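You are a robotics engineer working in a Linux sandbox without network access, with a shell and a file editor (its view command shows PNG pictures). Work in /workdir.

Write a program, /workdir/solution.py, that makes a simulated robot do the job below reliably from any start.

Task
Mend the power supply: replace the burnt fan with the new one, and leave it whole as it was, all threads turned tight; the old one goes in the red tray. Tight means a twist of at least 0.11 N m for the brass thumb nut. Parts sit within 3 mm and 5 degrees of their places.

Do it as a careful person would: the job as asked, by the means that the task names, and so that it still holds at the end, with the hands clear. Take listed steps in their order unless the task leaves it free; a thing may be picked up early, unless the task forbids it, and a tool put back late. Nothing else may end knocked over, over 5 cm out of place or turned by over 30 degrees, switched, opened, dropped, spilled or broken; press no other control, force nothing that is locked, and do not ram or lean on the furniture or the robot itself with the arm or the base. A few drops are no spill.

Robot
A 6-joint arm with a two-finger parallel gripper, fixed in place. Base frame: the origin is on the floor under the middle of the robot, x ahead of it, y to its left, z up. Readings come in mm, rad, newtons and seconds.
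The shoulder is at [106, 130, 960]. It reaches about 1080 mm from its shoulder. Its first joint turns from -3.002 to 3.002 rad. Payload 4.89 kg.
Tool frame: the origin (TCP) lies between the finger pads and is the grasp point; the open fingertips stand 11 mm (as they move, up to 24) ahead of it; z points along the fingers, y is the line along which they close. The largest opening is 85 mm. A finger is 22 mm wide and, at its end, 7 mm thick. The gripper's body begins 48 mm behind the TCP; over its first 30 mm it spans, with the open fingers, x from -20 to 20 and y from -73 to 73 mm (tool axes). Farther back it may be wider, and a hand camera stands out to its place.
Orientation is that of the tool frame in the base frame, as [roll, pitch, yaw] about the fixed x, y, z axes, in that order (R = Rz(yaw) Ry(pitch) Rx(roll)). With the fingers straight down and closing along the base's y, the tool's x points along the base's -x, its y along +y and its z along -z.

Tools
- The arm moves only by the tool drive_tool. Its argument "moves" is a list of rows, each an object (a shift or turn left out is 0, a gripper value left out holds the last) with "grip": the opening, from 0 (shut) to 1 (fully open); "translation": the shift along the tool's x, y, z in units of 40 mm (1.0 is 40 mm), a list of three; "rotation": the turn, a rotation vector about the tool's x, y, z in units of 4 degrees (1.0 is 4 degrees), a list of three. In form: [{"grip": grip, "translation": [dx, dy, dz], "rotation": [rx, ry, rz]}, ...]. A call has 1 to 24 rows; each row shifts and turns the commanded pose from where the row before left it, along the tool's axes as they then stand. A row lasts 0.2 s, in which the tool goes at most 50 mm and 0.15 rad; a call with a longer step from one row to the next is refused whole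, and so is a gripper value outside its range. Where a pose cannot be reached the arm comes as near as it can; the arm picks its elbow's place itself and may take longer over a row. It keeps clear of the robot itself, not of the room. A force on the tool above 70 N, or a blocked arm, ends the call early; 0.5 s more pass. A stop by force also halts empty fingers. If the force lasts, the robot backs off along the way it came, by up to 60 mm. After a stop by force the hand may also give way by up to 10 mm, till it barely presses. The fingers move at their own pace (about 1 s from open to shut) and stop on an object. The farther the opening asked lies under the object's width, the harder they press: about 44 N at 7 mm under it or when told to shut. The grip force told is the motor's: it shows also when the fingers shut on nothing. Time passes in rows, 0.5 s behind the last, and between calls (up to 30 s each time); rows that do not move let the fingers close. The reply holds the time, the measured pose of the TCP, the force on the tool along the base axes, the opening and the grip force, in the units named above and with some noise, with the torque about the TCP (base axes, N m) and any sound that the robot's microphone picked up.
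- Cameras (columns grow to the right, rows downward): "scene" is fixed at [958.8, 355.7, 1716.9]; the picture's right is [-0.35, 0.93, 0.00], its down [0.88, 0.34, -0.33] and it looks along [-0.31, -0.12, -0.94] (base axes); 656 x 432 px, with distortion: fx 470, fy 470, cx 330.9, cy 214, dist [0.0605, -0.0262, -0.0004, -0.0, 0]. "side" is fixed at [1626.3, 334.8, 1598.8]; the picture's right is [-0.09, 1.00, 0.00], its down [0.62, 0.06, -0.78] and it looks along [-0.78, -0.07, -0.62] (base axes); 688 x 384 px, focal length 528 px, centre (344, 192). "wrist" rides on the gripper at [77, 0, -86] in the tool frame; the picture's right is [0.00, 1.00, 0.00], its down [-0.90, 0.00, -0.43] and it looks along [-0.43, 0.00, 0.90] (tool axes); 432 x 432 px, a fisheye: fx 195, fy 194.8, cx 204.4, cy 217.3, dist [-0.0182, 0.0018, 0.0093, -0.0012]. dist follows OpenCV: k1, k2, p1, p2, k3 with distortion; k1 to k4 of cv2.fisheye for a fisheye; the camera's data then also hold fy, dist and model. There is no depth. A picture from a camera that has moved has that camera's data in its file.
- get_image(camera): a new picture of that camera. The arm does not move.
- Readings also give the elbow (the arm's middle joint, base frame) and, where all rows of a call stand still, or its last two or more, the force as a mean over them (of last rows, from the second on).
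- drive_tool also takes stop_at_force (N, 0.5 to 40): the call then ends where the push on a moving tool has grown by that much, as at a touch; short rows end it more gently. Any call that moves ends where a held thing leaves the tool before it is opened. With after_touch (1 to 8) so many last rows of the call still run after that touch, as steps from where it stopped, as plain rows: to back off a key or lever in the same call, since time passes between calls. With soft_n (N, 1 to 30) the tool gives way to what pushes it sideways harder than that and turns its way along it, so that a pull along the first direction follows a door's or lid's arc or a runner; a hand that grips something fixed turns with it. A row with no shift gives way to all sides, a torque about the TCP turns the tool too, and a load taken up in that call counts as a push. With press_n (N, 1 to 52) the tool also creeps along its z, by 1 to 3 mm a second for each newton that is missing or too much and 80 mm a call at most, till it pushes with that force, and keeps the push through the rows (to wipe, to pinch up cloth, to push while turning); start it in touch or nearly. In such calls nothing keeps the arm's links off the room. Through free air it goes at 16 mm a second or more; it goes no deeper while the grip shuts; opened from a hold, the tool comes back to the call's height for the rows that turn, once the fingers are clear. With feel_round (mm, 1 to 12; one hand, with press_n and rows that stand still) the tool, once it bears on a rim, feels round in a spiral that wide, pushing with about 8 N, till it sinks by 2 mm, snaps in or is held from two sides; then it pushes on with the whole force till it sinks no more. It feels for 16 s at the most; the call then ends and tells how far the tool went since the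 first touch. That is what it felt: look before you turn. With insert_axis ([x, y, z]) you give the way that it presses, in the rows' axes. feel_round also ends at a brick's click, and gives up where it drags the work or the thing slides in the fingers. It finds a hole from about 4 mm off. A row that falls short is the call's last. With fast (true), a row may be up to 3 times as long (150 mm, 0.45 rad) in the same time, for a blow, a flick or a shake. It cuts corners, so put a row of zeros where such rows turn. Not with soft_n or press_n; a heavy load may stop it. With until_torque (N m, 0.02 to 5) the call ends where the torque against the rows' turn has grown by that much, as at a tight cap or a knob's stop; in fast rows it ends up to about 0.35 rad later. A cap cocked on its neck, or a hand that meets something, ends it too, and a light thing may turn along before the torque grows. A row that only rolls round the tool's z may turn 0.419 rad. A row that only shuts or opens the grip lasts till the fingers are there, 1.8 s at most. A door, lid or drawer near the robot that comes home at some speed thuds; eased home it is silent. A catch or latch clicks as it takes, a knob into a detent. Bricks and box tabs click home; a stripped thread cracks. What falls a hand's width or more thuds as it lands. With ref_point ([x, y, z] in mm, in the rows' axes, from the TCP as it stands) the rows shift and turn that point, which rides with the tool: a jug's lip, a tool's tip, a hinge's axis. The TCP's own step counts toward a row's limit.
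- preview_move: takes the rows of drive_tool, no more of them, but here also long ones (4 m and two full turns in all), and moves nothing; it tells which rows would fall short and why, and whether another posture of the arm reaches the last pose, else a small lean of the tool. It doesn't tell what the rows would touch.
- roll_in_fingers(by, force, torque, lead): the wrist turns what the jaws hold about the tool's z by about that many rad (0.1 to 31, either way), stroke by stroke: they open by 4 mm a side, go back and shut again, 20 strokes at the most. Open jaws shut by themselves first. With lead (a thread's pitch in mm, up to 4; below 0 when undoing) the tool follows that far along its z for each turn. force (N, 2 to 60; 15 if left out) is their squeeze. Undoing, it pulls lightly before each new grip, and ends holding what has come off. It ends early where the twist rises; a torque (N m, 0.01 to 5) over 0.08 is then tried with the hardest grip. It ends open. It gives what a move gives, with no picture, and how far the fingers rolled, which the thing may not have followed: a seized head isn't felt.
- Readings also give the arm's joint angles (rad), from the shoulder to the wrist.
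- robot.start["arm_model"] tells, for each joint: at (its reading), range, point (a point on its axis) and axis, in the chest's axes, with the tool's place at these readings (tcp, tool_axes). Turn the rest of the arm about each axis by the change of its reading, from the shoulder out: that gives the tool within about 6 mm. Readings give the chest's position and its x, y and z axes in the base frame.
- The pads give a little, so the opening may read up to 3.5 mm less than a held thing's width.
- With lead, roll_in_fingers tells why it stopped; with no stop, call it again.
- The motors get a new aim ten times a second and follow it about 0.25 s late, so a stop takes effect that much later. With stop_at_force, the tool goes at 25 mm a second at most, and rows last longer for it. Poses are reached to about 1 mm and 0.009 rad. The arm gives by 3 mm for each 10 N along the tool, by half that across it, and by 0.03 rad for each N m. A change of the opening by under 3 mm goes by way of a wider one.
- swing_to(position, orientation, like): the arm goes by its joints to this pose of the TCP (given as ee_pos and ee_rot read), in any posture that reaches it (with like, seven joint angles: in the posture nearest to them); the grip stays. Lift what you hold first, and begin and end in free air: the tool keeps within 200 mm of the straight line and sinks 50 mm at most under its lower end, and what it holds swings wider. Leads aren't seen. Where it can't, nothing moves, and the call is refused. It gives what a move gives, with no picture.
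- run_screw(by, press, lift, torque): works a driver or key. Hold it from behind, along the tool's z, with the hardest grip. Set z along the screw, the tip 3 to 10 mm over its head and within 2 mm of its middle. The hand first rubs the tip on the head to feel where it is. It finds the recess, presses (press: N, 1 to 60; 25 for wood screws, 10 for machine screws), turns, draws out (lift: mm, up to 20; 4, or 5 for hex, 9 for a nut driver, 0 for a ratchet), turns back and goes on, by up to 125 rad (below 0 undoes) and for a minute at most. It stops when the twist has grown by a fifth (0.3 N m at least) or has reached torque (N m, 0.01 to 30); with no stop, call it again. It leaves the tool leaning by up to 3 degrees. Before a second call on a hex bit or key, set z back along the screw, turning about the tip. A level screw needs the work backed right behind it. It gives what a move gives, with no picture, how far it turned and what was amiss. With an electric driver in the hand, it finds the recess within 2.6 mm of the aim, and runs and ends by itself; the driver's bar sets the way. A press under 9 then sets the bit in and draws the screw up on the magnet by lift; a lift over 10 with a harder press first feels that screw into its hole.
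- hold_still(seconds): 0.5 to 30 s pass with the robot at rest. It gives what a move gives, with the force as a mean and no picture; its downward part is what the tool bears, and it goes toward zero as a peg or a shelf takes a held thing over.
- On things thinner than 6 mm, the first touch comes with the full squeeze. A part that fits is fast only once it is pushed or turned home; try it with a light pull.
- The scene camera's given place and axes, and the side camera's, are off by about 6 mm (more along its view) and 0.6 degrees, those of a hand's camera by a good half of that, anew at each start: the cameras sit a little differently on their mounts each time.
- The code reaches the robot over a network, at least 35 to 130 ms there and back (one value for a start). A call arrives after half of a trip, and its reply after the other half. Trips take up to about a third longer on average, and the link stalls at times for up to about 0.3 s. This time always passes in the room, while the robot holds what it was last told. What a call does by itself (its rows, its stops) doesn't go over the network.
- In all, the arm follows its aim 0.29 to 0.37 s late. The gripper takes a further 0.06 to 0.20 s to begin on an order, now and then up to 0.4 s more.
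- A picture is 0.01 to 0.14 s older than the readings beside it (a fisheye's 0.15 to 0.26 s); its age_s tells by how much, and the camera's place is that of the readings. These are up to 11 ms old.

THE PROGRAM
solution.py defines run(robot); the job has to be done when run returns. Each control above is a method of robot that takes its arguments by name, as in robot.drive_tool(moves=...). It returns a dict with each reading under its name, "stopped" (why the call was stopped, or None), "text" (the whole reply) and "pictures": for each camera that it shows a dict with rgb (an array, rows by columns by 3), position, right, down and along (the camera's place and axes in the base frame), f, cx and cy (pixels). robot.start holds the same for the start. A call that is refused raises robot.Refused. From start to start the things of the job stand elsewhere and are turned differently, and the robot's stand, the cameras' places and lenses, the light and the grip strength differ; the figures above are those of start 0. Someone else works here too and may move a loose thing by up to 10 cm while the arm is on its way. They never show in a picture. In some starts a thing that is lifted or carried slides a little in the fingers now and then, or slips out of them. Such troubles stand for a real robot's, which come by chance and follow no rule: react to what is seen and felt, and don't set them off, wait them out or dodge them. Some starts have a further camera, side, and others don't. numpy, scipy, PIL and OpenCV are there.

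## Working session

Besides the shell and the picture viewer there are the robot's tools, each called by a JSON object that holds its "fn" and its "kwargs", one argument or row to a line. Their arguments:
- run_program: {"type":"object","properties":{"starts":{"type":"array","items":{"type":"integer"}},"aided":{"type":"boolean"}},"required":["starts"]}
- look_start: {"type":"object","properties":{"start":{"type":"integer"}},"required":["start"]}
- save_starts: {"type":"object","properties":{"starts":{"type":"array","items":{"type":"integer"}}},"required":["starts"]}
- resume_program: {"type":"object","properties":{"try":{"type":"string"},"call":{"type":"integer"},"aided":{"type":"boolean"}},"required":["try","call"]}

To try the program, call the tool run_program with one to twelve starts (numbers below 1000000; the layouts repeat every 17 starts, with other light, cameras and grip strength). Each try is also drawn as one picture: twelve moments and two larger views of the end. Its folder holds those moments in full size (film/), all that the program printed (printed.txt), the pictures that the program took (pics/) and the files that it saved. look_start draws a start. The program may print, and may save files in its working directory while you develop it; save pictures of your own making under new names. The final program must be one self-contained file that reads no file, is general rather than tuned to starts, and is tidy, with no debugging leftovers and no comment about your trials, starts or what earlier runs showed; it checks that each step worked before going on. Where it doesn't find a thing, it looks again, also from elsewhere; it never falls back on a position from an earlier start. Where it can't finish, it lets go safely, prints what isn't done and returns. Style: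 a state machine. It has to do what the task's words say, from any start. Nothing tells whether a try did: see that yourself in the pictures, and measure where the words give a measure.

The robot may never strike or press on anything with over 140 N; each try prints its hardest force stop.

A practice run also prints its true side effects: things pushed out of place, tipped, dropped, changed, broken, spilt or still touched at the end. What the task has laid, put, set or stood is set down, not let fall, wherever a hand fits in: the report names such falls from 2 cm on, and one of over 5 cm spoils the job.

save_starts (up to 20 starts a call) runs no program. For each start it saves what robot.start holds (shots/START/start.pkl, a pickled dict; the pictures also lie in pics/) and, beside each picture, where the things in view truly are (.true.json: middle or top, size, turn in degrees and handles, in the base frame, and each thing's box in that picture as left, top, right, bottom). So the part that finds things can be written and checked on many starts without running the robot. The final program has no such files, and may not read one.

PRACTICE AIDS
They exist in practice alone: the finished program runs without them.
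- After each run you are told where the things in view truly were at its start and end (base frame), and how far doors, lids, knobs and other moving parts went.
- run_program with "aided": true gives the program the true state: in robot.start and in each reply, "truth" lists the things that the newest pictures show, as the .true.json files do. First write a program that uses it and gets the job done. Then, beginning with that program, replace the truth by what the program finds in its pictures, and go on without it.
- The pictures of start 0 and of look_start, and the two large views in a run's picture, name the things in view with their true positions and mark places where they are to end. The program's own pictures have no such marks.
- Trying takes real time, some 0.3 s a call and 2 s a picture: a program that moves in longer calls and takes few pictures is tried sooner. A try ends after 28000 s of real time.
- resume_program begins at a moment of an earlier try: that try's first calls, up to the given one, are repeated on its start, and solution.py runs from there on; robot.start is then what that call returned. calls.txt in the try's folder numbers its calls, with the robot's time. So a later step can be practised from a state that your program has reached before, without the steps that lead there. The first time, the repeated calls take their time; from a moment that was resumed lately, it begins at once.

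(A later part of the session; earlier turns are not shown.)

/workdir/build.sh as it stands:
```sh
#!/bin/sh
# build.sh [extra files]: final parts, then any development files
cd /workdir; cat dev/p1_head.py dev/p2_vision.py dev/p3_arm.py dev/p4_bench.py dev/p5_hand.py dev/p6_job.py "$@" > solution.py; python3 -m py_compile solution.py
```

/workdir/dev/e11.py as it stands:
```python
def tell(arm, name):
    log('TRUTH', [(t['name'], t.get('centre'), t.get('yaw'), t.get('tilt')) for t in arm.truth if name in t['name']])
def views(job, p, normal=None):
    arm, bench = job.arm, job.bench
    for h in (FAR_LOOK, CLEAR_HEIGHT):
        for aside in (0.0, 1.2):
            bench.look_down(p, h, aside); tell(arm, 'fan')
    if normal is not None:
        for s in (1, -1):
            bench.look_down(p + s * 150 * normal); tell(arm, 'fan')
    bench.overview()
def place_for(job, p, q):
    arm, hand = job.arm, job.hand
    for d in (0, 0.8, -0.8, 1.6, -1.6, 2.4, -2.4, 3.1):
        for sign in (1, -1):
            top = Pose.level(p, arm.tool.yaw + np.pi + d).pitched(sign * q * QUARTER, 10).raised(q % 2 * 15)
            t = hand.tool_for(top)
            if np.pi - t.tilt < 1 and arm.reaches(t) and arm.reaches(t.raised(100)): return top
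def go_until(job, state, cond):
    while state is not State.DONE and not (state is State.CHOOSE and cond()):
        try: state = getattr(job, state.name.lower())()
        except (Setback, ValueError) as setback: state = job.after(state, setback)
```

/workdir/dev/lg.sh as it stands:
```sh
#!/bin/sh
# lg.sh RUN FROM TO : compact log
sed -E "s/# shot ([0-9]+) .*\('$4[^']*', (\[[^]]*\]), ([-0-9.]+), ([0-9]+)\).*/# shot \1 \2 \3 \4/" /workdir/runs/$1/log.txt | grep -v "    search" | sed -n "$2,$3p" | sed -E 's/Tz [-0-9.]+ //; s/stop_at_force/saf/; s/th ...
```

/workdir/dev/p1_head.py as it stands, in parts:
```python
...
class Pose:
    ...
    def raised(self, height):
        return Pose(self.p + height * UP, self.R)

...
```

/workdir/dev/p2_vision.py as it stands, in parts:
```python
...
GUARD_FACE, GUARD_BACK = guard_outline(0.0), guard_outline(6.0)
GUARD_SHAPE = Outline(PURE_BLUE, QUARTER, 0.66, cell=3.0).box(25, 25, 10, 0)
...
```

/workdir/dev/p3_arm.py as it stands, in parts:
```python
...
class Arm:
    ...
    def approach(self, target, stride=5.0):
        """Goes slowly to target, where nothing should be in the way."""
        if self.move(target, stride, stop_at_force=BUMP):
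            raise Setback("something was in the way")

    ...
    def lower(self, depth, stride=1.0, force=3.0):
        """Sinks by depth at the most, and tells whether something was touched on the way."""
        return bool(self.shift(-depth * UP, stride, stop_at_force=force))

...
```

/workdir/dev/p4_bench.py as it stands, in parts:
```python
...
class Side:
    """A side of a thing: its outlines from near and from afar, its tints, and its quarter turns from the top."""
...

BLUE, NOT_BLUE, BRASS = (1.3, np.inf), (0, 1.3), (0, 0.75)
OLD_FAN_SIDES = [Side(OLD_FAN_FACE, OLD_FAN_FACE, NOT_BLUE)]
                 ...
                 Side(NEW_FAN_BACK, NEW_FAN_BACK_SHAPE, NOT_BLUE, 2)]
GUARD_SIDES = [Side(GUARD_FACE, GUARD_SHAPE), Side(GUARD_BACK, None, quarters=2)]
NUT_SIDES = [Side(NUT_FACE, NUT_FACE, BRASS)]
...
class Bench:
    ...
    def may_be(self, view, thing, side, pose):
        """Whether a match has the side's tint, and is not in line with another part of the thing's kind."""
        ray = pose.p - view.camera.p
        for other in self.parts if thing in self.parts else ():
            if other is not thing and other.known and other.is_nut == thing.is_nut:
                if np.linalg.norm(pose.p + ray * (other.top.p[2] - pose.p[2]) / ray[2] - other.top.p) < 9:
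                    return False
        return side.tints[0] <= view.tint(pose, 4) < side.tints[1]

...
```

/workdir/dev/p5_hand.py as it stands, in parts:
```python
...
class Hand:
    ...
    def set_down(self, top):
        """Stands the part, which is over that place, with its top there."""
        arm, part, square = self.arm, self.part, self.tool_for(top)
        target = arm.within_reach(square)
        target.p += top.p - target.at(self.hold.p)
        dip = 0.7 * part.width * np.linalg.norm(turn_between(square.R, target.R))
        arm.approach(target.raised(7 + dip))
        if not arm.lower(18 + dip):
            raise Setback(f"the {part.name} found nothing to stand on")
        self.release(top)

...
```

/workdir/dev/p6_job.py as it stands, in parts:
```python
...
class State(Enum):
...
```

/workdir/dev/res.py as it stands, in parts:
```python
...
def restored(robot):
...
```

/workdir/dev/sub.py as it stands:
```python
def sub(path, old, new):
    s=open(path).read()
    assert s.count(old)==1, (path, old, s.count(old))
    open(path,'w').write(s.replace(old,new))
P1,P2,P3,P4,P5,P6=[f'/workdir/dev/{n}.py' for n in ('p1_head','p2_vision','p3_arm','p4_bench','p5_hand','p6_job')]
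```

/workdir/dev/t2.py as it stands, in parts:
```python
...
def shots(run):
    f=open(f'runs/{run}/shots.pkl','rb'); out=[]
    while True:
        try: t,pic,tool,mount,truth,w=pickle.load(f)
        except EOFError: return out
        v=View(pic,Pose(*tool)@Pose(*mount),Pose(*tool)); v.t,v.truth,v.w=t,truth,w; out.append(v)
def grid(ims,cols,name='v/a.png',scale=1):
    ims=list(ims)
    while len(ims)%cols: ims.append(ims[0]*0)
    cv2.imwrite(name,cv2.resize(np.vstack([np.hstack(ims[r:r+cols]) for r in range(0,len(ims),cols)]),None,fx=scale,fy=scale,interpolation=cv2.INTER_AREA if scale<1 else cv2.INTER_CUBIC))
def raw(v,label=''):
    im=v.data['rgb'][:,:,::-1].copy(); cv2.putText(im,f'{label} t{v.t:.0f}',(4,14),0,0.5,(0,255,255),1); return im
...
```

{"fn": "resume_program", "kwargs": {
  "try": "018_start32",
  "call": 216,
  "aided": true
}}

```text
start 32: the program ran to its end; ended at 879 s after 118 calls; force stops 0; side effects: none; picture: runs/025_start32/film.png
truly, at the start (base frame, mm): power supply module middle [572.0, 597.0, 791.0], turned -6.0 degrees; new fan middle [431.0, 795.0, 760.0], turned 61.0 degrees; blue fan guard middle [614.0, 593.0, 822.0], turned -6.0 degrees; brass thumb nut middle [592.0, 575.0, 832.0], turned -6.0 degrees; brass thumb nut middle [636.0, 611.0, 832.0], turned -6.0 degrees; burnt fan middle [614.0, 593.0, 808.0], turned -6.0 degrees; red tray top [722.0, 488.0, 754.0], turned -41.0 degrees
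truly, at the end (base frame, mm): power supply module middle [572.0, 597.0, 791.0], turned -6.0 degrees; new fan middle [614.0, 593.0, 808.0], turned -6.0 degrees; blue fan guard middle [615.0, 593.0, 822.0], turned -6.0 degrees; brass thumb nut middle [568.0, 576.0, 804.0], turned 173.0 degrees; brass thumb nut middle [572.0, 619.0, 804.0], turned 174.0 degrees; burnt fan middle [722.0, 488.0, 764.0], turned 49.0 degrees; red tray top [722.0, 488.0, 754.0], turned -41.0 degrees; red tray middle [722.0, 488.0, 761.0], turned -41.0 degrees; iron cord middle [716.0, 756.0, 755.0]; soldering station plug middle [891.0, 629.0, 792.0], turned -45.0 degrees; soldering station cord middle [863.0, 705.0, 765.0]; solder reel middle [646.0, 819.0, 761.0], turned 45.0 degrees; soldering iron middle [617.0, 893.0, 789.0], turned 45.0 degrees; brass wool tip cleaner middle [720.0, 892.0, 763.0], turned -45.0 degrees; station power switch middle [873.0, 853.0, 809.0], turned to -12.0 degrees (shut -12.0, open 12.0); iron stand middle [625.0, 901.0, 779.0], turned -45.0 degrees
truly, parts that move: station power switch turns from -12 (shut) to 12 (open) degrees: -12 at the start, -12 to -12 on the way, -12 at the end; temperature dial turns from -125 (shut) to 125 (open) degrees: -125 at the start, -125 to -125 on the way, -125 at the end; top grey drawer unit drawer slides from 0 (shut) to 455 (open) mm: 0 at the start, 0 to 0 on the way, 0 at the end
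FIT: the fan guard is held askew
FIT: the fan guard is held askew
FIT: the fan guard is held askew
```

```bash
cd /workdir; sh dev/lg.sh 025_start32 1 400 blue | grep -v "fit GUARD\|match \|fit NEW" | grep "shot\|STATE\|SETB\|FORCE\|w 49\|w 50" | awk '!/drive 1 \{\}/' | cut -c1-150; cat > /tmp/a.py <<'EOF'
exec(open('dev/t2.py').read())
S=shots('025_start32'); print(len(S))
grid([raw(S[k],f'#{k}')[60:400,46:386] for k in range(3,len(S))],5,scale=1)
EOF
python3 /tmp/a.py
```

```text
STATE recover fan guard 679.6
STATE choose fan guard 680.6
STATE fit fan guard 680.6
  # shot 0 [812.0, 607.0, 761.0] 44.0 166
  # shot 1 [812.0, 607.0, 761.0] 44.0 166
  # shot 2 [812.0, 607.0, 761.0] 44.0 166
  # shot 3 [812.0, 607.0, 761.0] 44.0 166
  . 736.6 drive 20 {'saf': 8.0} [800.8, 596.0, 877.1] [3.065, -0.782, 0.805] F [-0.5, 0.9, 1.0] w 50.0 46.0 j7 2.925  
  # shot 4 [813.0, 606.0, 860.0] 44.0 166
STATE regrip fan guard 737.5
  . 742.5 drive 19 {} [541.1, 602.2, 876.7] [-3.136, -0.524, 3.036] F [-0.3, 0.0, -0.4] w 50.0 45.7 j7 0.651  
  # shot 5 [530.0, 603.0, 853.0] 174.0 174
  . 746.3 drive 10 {'saf': 8.0} [542.3, 599.2, 831.0] [-3.138, -0.519, 3.026] F [0.4, -1.1, 1.0] w 50.0 45.5 j7 0.656  
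  . 747.9 drive 18 {'saf': 3.0} [542.8, 599.4, 828.4] [-3.14, -0.52, 3.028] F [-1.2, 0.5, 0.9] w 50.0 45.7 j7 0.656 stopped in row 5: FORCE 
STATE choose fan guard 752.0
STATE fit fan guard 752.0
  # shot 6 [532.0, 600.0, 802.0] 173.0 180
  . 770.3 drive 12 {'saf': 8.0} [546.6, 600.3, 877.8] [3.138, -0.787, 3.037] F [-0.6, -0.2, 0.0] w 49.9 14.2 j7 0.515  
  # shot 7 [532.0, 602.0, 857.0] 174.0 180
STATE regrip fan guard 771.3
  . 774.8 drive 13 {} [511.5, 603.1, 877.5] [-3.138, 0.782, 3.037] F [-0.1, -0.2, -0.8] w 49.9 46.1 j7 0.895  
  # shot 8 [532.0, 601.0, 862.0] -12.0 90
  . 778.0 drive 7 {'saf': 8.0} [511.1, 603.8, 846.0] [3.141, 0.791, 3.044] F [0.6, 0.1, -0.5] w 49.9 45.7 j7 0.885  
  . 780.8 drive 18 {'saf': 3.0} [511.2, 603.8, 837.8] [-3.14, 0.791, 3.045] F [0.4, -0.3, 0.5] w 49.9 45.7 j7 0.883 stopped in row 11: FORCE 
STATE choose fan guard 784.5
STATE fit fan guard 784.5
  # shot 9 [531.0, 602.0, 823.0] 48.0 90
  . 801.9 drive 8 {'saf': 8.0} [551.5, 599.8, 876.6] [3.129, -0.785, 3.039] F [-0.7, -0.7, 0.5] w 50.2 45.7 j7 0.513  
  # shot 10 [531.0, 602.0, 856.0] 2.0 87
STATE regrip fan guard 802.9
  . 806.3 drive 13 {} [515.0, 602.3, 878.2] [-3.136, 0.789, 3.047] F [0.5, -0.5, -0.5] w 50.2 45.4 j7 0.878  
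  # shot 11 [536.0, 600.0, 857.0] -6.0 4
  . 810.2 drive 10 {'saf': 8.0} [515.2, 602.4, 828.4] [3.137, 0.786, 3.03] F [-0.6, 0.0, 0.0] w 50.2 45.3 j7 0.89  
  . 812.1 drive 18 {'saf': 3.0} [515.2, 602.4, 824.8] [3.138, 0.786, 3.032] F [0.4, -0.3, 1.0] w 50.2 45.7 j7 0.89 stopped in row 7: FORCE 
STATE choose fan guard 816.5
STATE fit fan guard 816.5
  # shot 12 [535.0, 600.0, 802.0] -6.0 0
  # shot 13 [535.0, 600.0, 802.0] -6.0 0
  . 834.9 drive 12 {'saf': 8.0} [535.2, 600.4, 877.1] [3.138, -0.009, 3.026] F [-0.1, 0.9, 0.2] w 50.1 45.8 j7 0.838  
  # shot 14 [535.0, 600.0, 859.0] -6.0 0
  . 837.8 drive 4 {} [614.8, 592.5, 878.9] [-3.141, 0.003, 3.034] F [-0.8, 0.0, 0.3] w 50.1 45.9 j7 0.761  
  # shot 15 [615.0, 593.0, 861.0] -6.0 1
  . 840.6 drive 5 {'saf': 8.0} [615.3, 592.9, 857.2] [-3.14, 0.003, 3.034] F [0.2, 0.1, 0.3] w 50.1 46.0 j7 0.761  
  . 844.1 drive 4 {} [614.4, 593.2, 856.7] [3.138, 0.0, 3.04] F [0.6, 0.4, -0.5] w 50.1 46.0 j7 0.756  
  . 845.6 drive 4 {} [614.3, 593.1, 855.7] [3.138, 0.0, 3.04] F [-0.5, 0.2, 0.1] w 50.1 46.1 j7 0.756  
  . 847.2 drive 4 {} [614.3, 593.1, 855.7] [3.138, 0.0, 3.04] F [-0.1, 0.1, 0.1] w 50.1 46.3 j7 0.756  
  . 848.8 drive 4 {} [614.2, 593.2, 854.0] [3.138, 0.0, 3.04] F [0.8, 0.0, 0.2] w 50.1 46.6 j7 0.756  
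  . 850.3 drive 4 {} [614.2, 593.2, 854.0] [3.138, 0.0, 3.04] F [-0.6, 0.4, -0.1] w 50.1 46.5 j7 0.756  
  . 851.9 drive 4 {} [614.2, 593.0, 853.7] [3.138, 0.002, 3.039] F [0.2, -1.6, 1.7] w 50.1 45.7 j7 0.756  
  . 853.5 drive 4 {} [614.9, 593.0, 852.5] [3.142, 0.0, 3.037] F [-0.7, -3.1, 1.3] w 50.1 46.3 j7 0.757  
  . 855.0 drive 4 {} [614.6, 593.0, 851.5] [3.142, 0.002, 3.037] F [-0.3, -2.8, 0.3] w 50.1 46.1 j7 0.757  
  . 856.6 drive 4 {} [614.5, 592.8, 850.8] [3.142, 0.002, 3.037] F [0.9, -3.7, 0.8] w 50.1 46.2 j7 0.757  
  . 858.1 drive 4 {} [614.4, 592.8, 850.7] [3.142, 0.002, 3.037] F [0.3, -3.4, 0.9] w 50.1 46.3 j7 0.757  
  . 859.7 drive 4 {} [614.4, 593.1, 849.5] [3.142, 0.002, 3.037] F [-0.4, -2.7, 0.5] w 50.1 46.4 j7 0.757  
  . 861.6 drive 6 {'saf': 6} [614.1, 593.0, 840.8] [3.14, 0.002, 3.037] F [0.3, -4.7, 0.3] w 50.1 46.4 j7 0.757  
  . 863.2 drive 4 {} [614.0, 593.0, 840.5] [3.142, 0.002, 3.037] F [-0.6, -3.1, 0.3] w 50.1 46.6 j7 0.757  
  . 864.8 drive 4 {} [614.0, 593.0, 840.3] [3.142, 0.0, 3.037] F [-0.5, -2.7, 1.6] w 50.1 46.5 j7 0.757  
  . 866.4 drive 4 {} [614.8, 593.0, 840.0] [3.14, -0.002, 3.039] F [-1.0, -3.0, 3.0] w 50.1 46.0 j7 0.756  
  . 867.9 drive 4 {} [614.8, 593.0, 840.0] [3.14, 0.0, 3.037] F [-0.2, -3.8, 2.5] w 50.1 46.0 j7 0.756  
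  . 869.5 drive 4 {} [614.8, 593.0, 839.9] [3.138, -0.002, 3.039] F [-1.0, -2.5, 5.3] w 50.1 45.7 j7 0.756  
  . 871.0 drive 4 {} [614.9, 593.0, 839.9] [3.14, -0.002, 3.039] F [-0.1, -4.7, 6.8] w 50.1 46.2 j7 0.756  
  # shot 16 [615.0, 593.0, 822.0] -6.0 0
17
```

View /workdir/v/a.png

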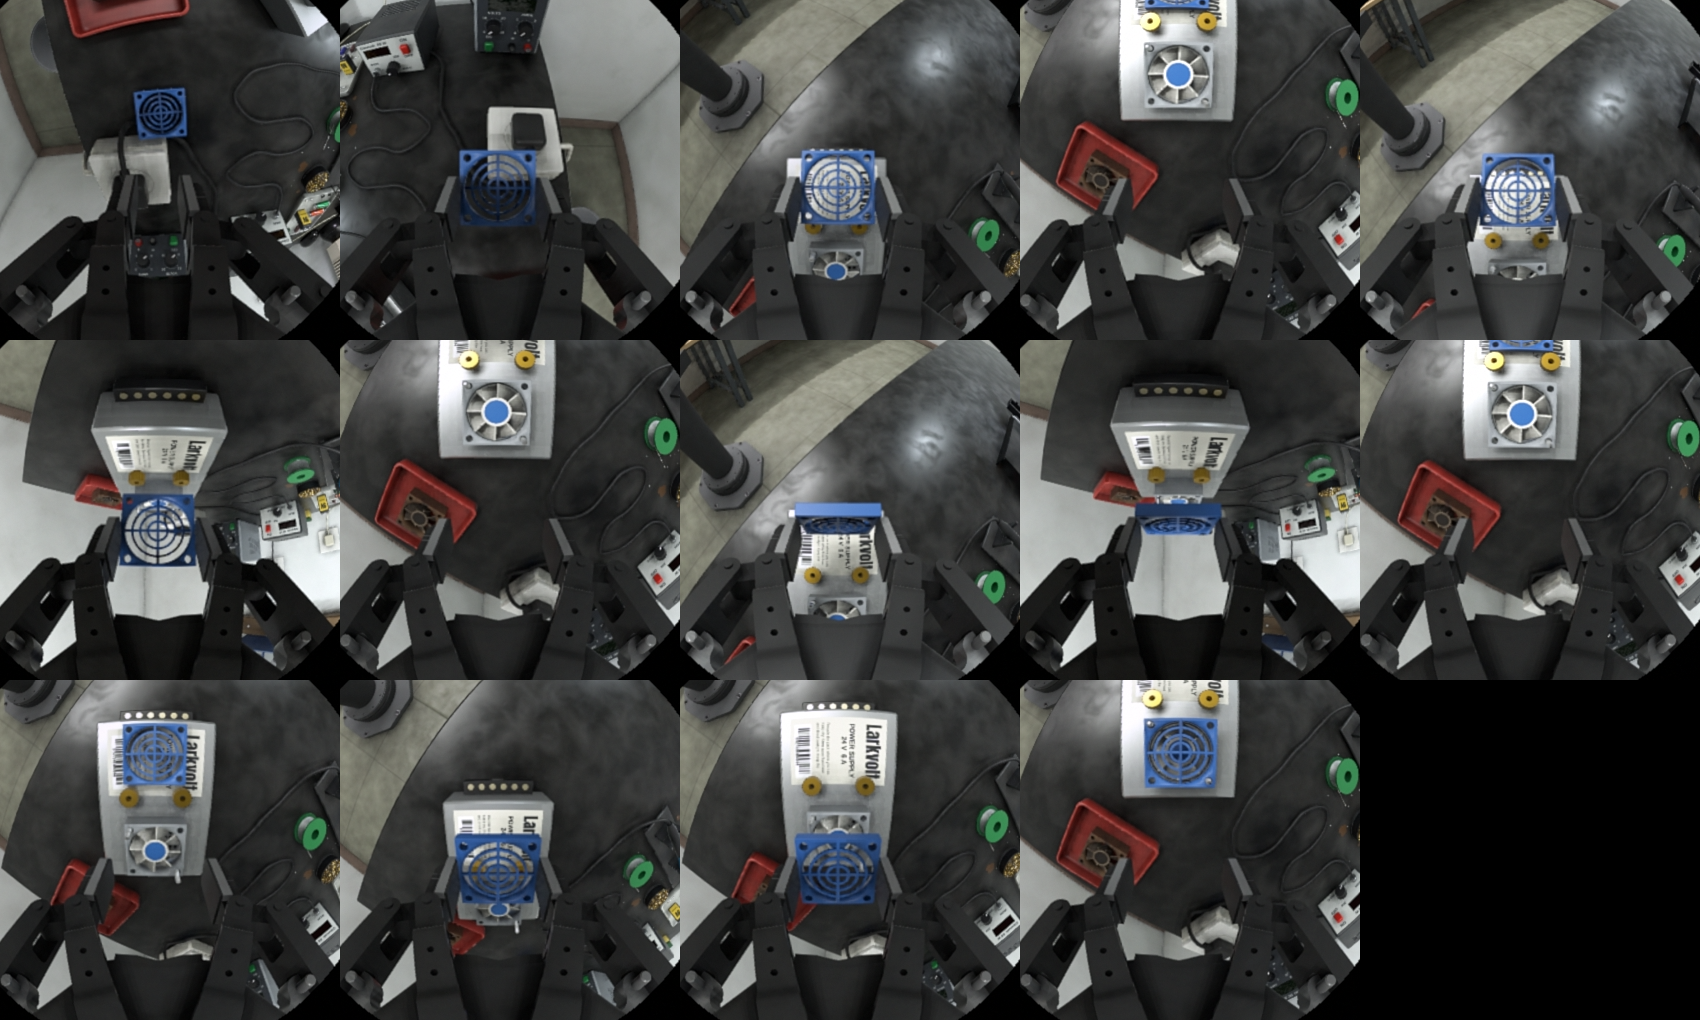

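```bash
cd /workdir; python3 - <<'EOF'
exec(open('/workdir/dev/sub.py').read())
sub(P5,'''        arm.approach(target.raised(7 + dip))
        if not arm.lower(18 + dip):
''','''        arm.approach(target.raised(13 + dip))
        if not arm.lower(24 + dip):
''')
EOF
cat > dev/e10.py <<'EOF'
def run(robot):
    job = restored(robot); arm, bench, hand = job.arm, job.bench, job.hand
    bench.new_fan.known = False
    go_until(job, State.RECOVER, lambda: bench.new_fan in bench.stack)
EOF
python3 dev/mkres.py 018_start32 581.0 > dev/res.py; ./build.sh dev/dbg2.py dev/res.py dev/e11.py dev/e10.py; tail -2 runs/023_start32/calls.txt; grep "62[0-9]\.[0-9] s" runs/021_start32/calls.txt
```

```text
230 722.7 s drive_tool
231 722.8 s get_image
176 620.3 s drive_tool
177 624.7 s drive_tool
178 625.9 s drive_tool
179 626.8 s drive_tool
180 626.9 s get_image
181 629.0 s drive_tool581.0 new fan None []
```

{"fn": "resume_program", "kwargs": {
  "try": "023_start32",
  "call": 231,
  "aided": true
}}

```text
start 32: the program ran to its end; ended at 1629 s after 296 calls; force stops 0; side effects: none; picture: runs/026_start32/film.png
truly, at the start (base frame, mm): power supply module middle [572.0, 597.0, 791.0], turned -6.0 degrees; new fan middle [431.0, 795.0, 760.0], turned 61.0 degrees; blue fan guard middle [614.0, 593.0, 822.0], turned -6.0 degrees; brass thumb nut middle [592.0, 575.0, 832.0], turned -6.0 degrees; brass thumb nut middle [636.0, 611.0, 832.0], turned -6.0 degrees; burnt fan middle [614.0, 593.0, 808.0], turned -6.0 degrees; red tray top [722.0, 488.0, 754.0], turned -41.0 degrees
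truly, at the end (base frame, mm): power supply module middle [572.0, 597.0, 791.0], turned -6.0 degrees; new fan middle [530.0, 601.0, 816.0], turned -97.0 degrees; blue fan guard middle [534.0, 602.0, 802.0], turned -6.0 degrees; brass thumb nut middle [568.0, 576.0, 804.0], turned 173.0 degrees; brass thumb nut middle [572.0, 619.0, 804.0], turned 174.0 degrees; burnt fan middle [722.0, 488.0, 764.0], turned 49.0 degrees; red tray top [722.0, 488.0, 754.0], turned -41.0 degrees
truly, parts that move: station power switch turns from -12 (shut) to 12 (open) degrees: -12 at the start, -12 to -12 on the way, -12 at the end; temperature dial turns from -125 (shut) to 125 (open) degrees: -125 at the start, -125 to -125 on the way, -125 at the end; top grey drawer unit drawer slides from 0 (shut) to 455 (open) mm: 0 at the start, 0 to 0 on the way, 0 at the end
FIT: the part slipped out of the fingers
FIT: the new fan is held askew
FIT: the new fan is held askew
FIT: the new fan was not found
FIT: the new fan was not found
FIT: the new fan was not found
FIT: the new fan was not found
FIT: the new fan was not found
FIT: the new fan was not found
FIT: the new fan was not found
Not done: the new fan is not fitted; the fan guard is not fitted; the outer thumb nut is not fitted; the inner thumb nut is not fitted.
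```

{"fn": "resume_program", "kwargs": {
  "try": "021_start32",
  "call": 181,
  "aided": true
}}

```text
start 32: the program ran to its end; ended at 1721 s after 330 calls; force stops 0; side effects: none; picture: runs/027_start32/film.png
truly, at the start (base frame, mm): power supply module middle [572.0, 597.0, 791.0], turned -6.0 degrees; new fan middle [431.0, 795.0, 760.0], turned 61.0 degrees; blue fan guard middle [614.0, 593.0, 822.0], turned -6.0 degrees; brass thumb nut middle [592.0, 575.0, 832.0], turned -6.0 degrees; brass thumb nut middle [636.0, 611.0, 832.0], turned -6.0 degrees; burnt fan middle [614.0, 593.0, 808.0], turned -6.0 degrees; red tray top [722.0, 488.0, 754.0], turned -41.0 degrees
truly, at the end (base frame, mm): power supply module middle [572.0, 597.0, 791.0], turned -6.0 degrees; new fan middle [532.0, 601.0, 816.0], turned -6.0 degrees; blue fan guard middle [534.0, 602.0, 802.0], turned -6.0 degrees; brass thumb nut middle [568.0, 576.0, 804.0], turned 173.0 degrees; brass thumb nut middle [572.0, 619.0, 804.0], turned 174.0 degrees; burnt fan middle [722.0, 488.0, 764.0], turned 49.0 degrees; red tray top [722.0, 488.0, 754.0], turned -41.0 degrees
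truly, parts that move: station power switch turns from -12 (shut) to 12 (open) degrees: -12 at the start, -12 to -12 on the way, -12 at the end; temperature dial turns from -125 (shut) to 125 (open) degrees: -125 at the start, -125 to -125 on the way, -125 at the end; top grey drawer unit drawer slides from 0 (shut) to 455 (open) mm: 0 at the start, 0 to 0 on the way, 0 at the end
FIT: the new fan is held askew
FIT: the new fan was not found
FIT: the new fan was not found
FIT: the new fan was not found
FIT: the new fan was not found
FIT: the new fan was not found
FIT: the new fan was not found
FIT: the new fan was not found
FIT: the new fan was not found
FIT: the new fan was not found
Not done: the new fan is not fitted; the fan guard is not fitted; the outer thumb nut is not fitted; the inner thumb nut is not fitted.
```

```bash
cd /workdir; for r in 026 027; do echo == $r; sh dev/lg.sh ${r}_start32 1 400 "new f" | awk '/SETBACK.*not found/{exit} {print}' | grep "shot\|STATE\|SETB\|match NEW_FAN_FACE 30" | cut -c1-170 | head -48; done
```

```text
== 026
STATE recover new fan 722.8
STATE choose new fan 723.9
STATE fit new fan 723.9
  # shot 0 [433.0, 794.0, 760.0] -27.0 180
  # shot 1 [433.0, 794.0, 760.0] -27.0 180
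  # shot 2 [433.0, 794.0, 760.0] -27.0 180
    match NEW_FAN_FACE 30 [(0.56, [433.0, 794.0, 770.0]), (-1.0, [392.0, 781.0, 770.0])] NONE tint 1.03
    match NEW_FAN_FACE 30 [(0.56, [433.0, 794.0, 770.0]), (0.5, [432.0, 792.0, 776.0])] NONE tint 1.03
SETBACK fit new fan 770.5 Slipped('the part slipped out of the fingers') ['fit', 'take', 'lift', 'rise', 'shift', 'drive', '_logged', 'call']
STATE recover new fan 770.5
STATE choose new fan 775.2
STATE fit new fan 775.2
  # shot 3 [434.0, 798.0, 760.0] -23.0 180
  # shot 4 [434.0, 798.0, 760.0] -23.0 180
  # shot 5 [434.0, 798.0, 760.0] -23.0 180
    match NEW_FAN_FACE 30 [(0.57, [434.0, 798.0, 770.0]), (-1.0, [418.0, 836.0, 770.0])] NONE tint 1.03
    match NEW_FAN_FACE 30 [(0.57, [434.0, 798.0, 770.0]), (0.51, [433.0, 796.0, 776.0])] NONE tint 1.03
  # shot 6 [434.0, 797.0, 861.0] -23.0 180
STATE regrip new fan 817.9
  # shot 7 [529.0, 603.0, 863.0] -96.0 90
STATE choose new fan 831.6
STATE fit new fan 831.6
  # shot 8 [530.0, 602.0, 831.0] -96.0 90
  # shot 9 [531.0, 602.0, 864.0] -96.0 90
STATE regrip new fan 847.3
  # shot 10 [530.0, 600.0, 859.0] -97.0 0
STATE choose new fan 861.5
STATE fit new fan 861.5
  # shot 11 [530.0, 601.0, 816.0] -97.0 0
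  # shot 12 [530.0, 601.0, 816.0] -97.0 0
    match NEW_FAN_FACE 30 [(0.93, [529.0, 601.0, 826.0]), (-1.0, [496.0, 574.0, 826.0])] NONE tint 2.63
  # shot 13 [530.0, 601.0, 816.0] -97.0 0
  # shot 14 [530.0, 601.0, 816.0] -97.0 0
    match NEW_FAN_FACE 30 [(0.9, [529.0, 601.0, 826.0]), (-1.0, [496.0, 574.0, 826.0])] NONE tint 2.75
  # shot 15 [530.0, 601.0, 816.0] -97.0 0
  # shot 16 [530.0, 601.0, 816.0] -97.0 0
    match NEW_FAN_FACE 30 [(0.93, [529.0, 601.0, 826.0]), (-1.0, [496.0, 574.0, 826.0])] NONE tint 2.68
  # shot 17 [530.0, 601.0, 816.0] -97.0 0
== 027
STATE recover new fan 629.0
STATE choose new fan 630.1
STATE fit new fan 630.1
  # shot 0 [432.0, 795.0, 775.0] -94.0 90
  # shot 1 [432.0, 795.0, 775.0] -94.0 90
  # shot 2 [432.0, 795.0, 775.0] -94.0 90
    match NEW_FAN_FACE 30 [(0.26, [448.0, 796.0, 770.0]), (0.21, [406.0, 781.0, 770.0])] NONE tint 1.04
    match NEW_FAN_FACE 30 [(0.29, [408.0, 781.0, 787.0]), (0.28, [407.0, 781.0, 788.0])] NONE tint 1.00
  # shot 3 [432.0, 795.0, 775.0] -94.0 90
  # shot 4 [432.0, 795.0, 861.0] 152.0 86
STATE regrip new fan 683.8
  # shot 5 [531.0, 600.0, 861.0] -6.0 4
STATE choose new fan 699.6
STATE fit new fan 699.6
  # shot 6 [532.0, 601.0, 816.0] -6.0 0
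  # shot 7 [532.0, 601.0, 816.0] -6.0 0
    match NEW_FAN_FACE 30 [(0.93, [532.0, 601.0, 826.0]), (0.25, [502.0, 612.0, 826.0])] NONE tint 2.64
  # shot 8 [532.0, 601.0, 816.0] -6.0 0
  # shot 9 [532.0, 601.0, 816.0] -6.0 0
    match NEW_FAN_FACE 30 [(0.93, [532.0, 601.0, 826.0]), (0.25, [501.0, 609.0, 826.0])] NONE tint 2.70
  # shot 10 [532.0, 601.0, 816.0] -6.0 0
  # shot 11 [532.0, 601.0, 816.0] -6.0 0
    match NEW_FAN_FACE 30 [(0.93, [532.0, 602.0, 826.0]), (0.21, [501.0, 609.0, 826.0])] NONE tint 2.69
  # shot 12 [532.0, 601.0, 816.0] -6.0 0
```

```bash
cd /workdir; grep -h "match GUARD_FACE 30.*OK" runs/018_*/log.txt runs/02[45]*/log.txt | sed 's/.*tint //' | sort -n | sed -n '1,4p;$p' | tr '\n' ' '; echo; grep -h "match OLD_FAN_FACE .*OK" runs/018_*/log.txt | sed 's/.*tint //' | sort -n | sed -n '1p;$p' | tr '\n' ' '
python3 - <<'EOF'
exec(open('/workdir/dev/sub.py').read())
sub(P4,"other.known and other.is_nut == thing.is_nut:","other.known and other.height == thing.height:")
EOF
./build.sh dev/dbg2.py dev/res.py dev/e11.py dev/e10.py; grep -n " 6[89][0-9]\.[0-9] s" runs/027_start32/calls.txt | tail -4
```

```text
1.48 1.49 1.51 1.51 2.82 
0.72 0.95 211:211 692.4 s drive_tool
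212:212 695.9 s drive_tool
213:213 697.1 s drive_tool
214:214 699.6 s drive_tool
```

```bash
cd /workdir; python3 - <<'EOF'
exec(open('/workdir/dev/sub.py').read())
sub(P4,"BLUE, NOT_BLUE, BRASS = (1.3, np.inf), (0, 1.3), (0, 0.75)","BLUE, BLUISH, NOT_BLUE, BRASS = (1.3, np.inf), (1.1, np.inf), (0, 1.3), (0, 0.75)")
sub(P4,"GUARD_SIDES = [Side(GUARD_FACE, GUARD_SHAPE), Side(GUARD_BACK, None, quarters=2)]","GUARD_SIDES = [Side(GUARD_FACE, GUARD_SHAPE, BLUISH), Side(GUARD_BACK, None, BLUISH, 2)]")
EOF
python3 dev/mkres.py 027_start32 699.7 > dev/res.py
cat > dev/e10.py <<'EOF'
def run(robot):
    job = restored(robot); arm, bench, hand = job.arm, job.bench, job.hand
    go_until(job, State.CHOOSE, lambda: bench.guard in bench.stack)
EOF
./build.sh dev/dbg2.py dev/res.py dev/e11.py dev/e10.py
```

```text
699.6 new fan None []
```

{"fn": "resume_program", "kwargs": {
  "try": "027_start32",
  "call": 214,
  "aided": true
}}

```text
start 32: the program ran to its end; ended at 831 s after 96 calls; force stops 0; side effects: none; picture: runs/028_start32/film.png
truly, at the start (base frame, mm): power supply module middle [572.0, 597.0, 791.0], turned -6.0 degrees; new fan middle [431.0, 795.0, 760.0], turned 61.0 degrees; blue fan guard middle [614.0, 593.0, 822.0], turned -6.0 degrees; brass thumb nut middle [592.0, 575.0, 832.0], turned -6.0 degrees; brass thumb nut middle [636.0, 611.0, 832.0], turned -6.0 degrees; burnt fan middle [614.0, 593.0, 808.0], turned -6.0 degrees; red tray top [722.0, 488.0, 754.0], turned -41.0 degrees
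truly, at the end (base frame, mm): power supply module middle [572.0, 597.0, 791.0], turned -6.0 degrees; new fan middle [614.0, 592.0, 808.0], turned -6.0 degrees; blue fan guard middle [614.0, 593.0, 822.0], turned -6.0 degrees; brass thumb nut middle [568.0, 576.0, 804.0], turned 173.0 degrees; brass thumb nut middle [572.0, 619.0, 804.0], turned 174.0 degrees; burnt fan middle [722.0, 488.0, 764.0], turned 49.0 degrees; red tray top [722.0, 488.0, 754.0], turned -41.0 degrees; red tray middle [722.0, 488.0, 761.0], turned -41.0 degrees; iron cord middle [716.0, 756.0, 755.0]; soldering station plug middle [891.0, 629.0, 792.0], turned -45.0 degrees; soldering station cord middle [863.0, 705.0, 765.0]; solder reel middle [646.0, 819.0, 761.0], turned 45.0 degrees; soldering iron middle [617.0, 893.0, 789.0], turned 45.0 degrees; brass wool tip cleaner middle [720.0, 892.0, 763.0], turned -45.0 degrees; station power switch middle [873.0, 853.0, 809.0], turned to -12.0 degrees (shut -12.0, open 12.0); iron stand middle [625.0, 901.0, 779.0], turned -45.0 degrees
truly, parts that move: station power switch turns from -12 (shut) to 12 (open) degrees: -12 at the start, -12 to -12 on the way, -12 at the end; top grey drawer unit drawer slides from 0 (shut) to 455 (open) mm: 0 at the start, 0 to 0 on the way, 0 at the end
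```

```bash
cd /workdir; ./build.sh dev/dbg2.py; mkdir -p dev/old29; cp dev/p?_*.py dev/old29/
```

```text
(no output)
```

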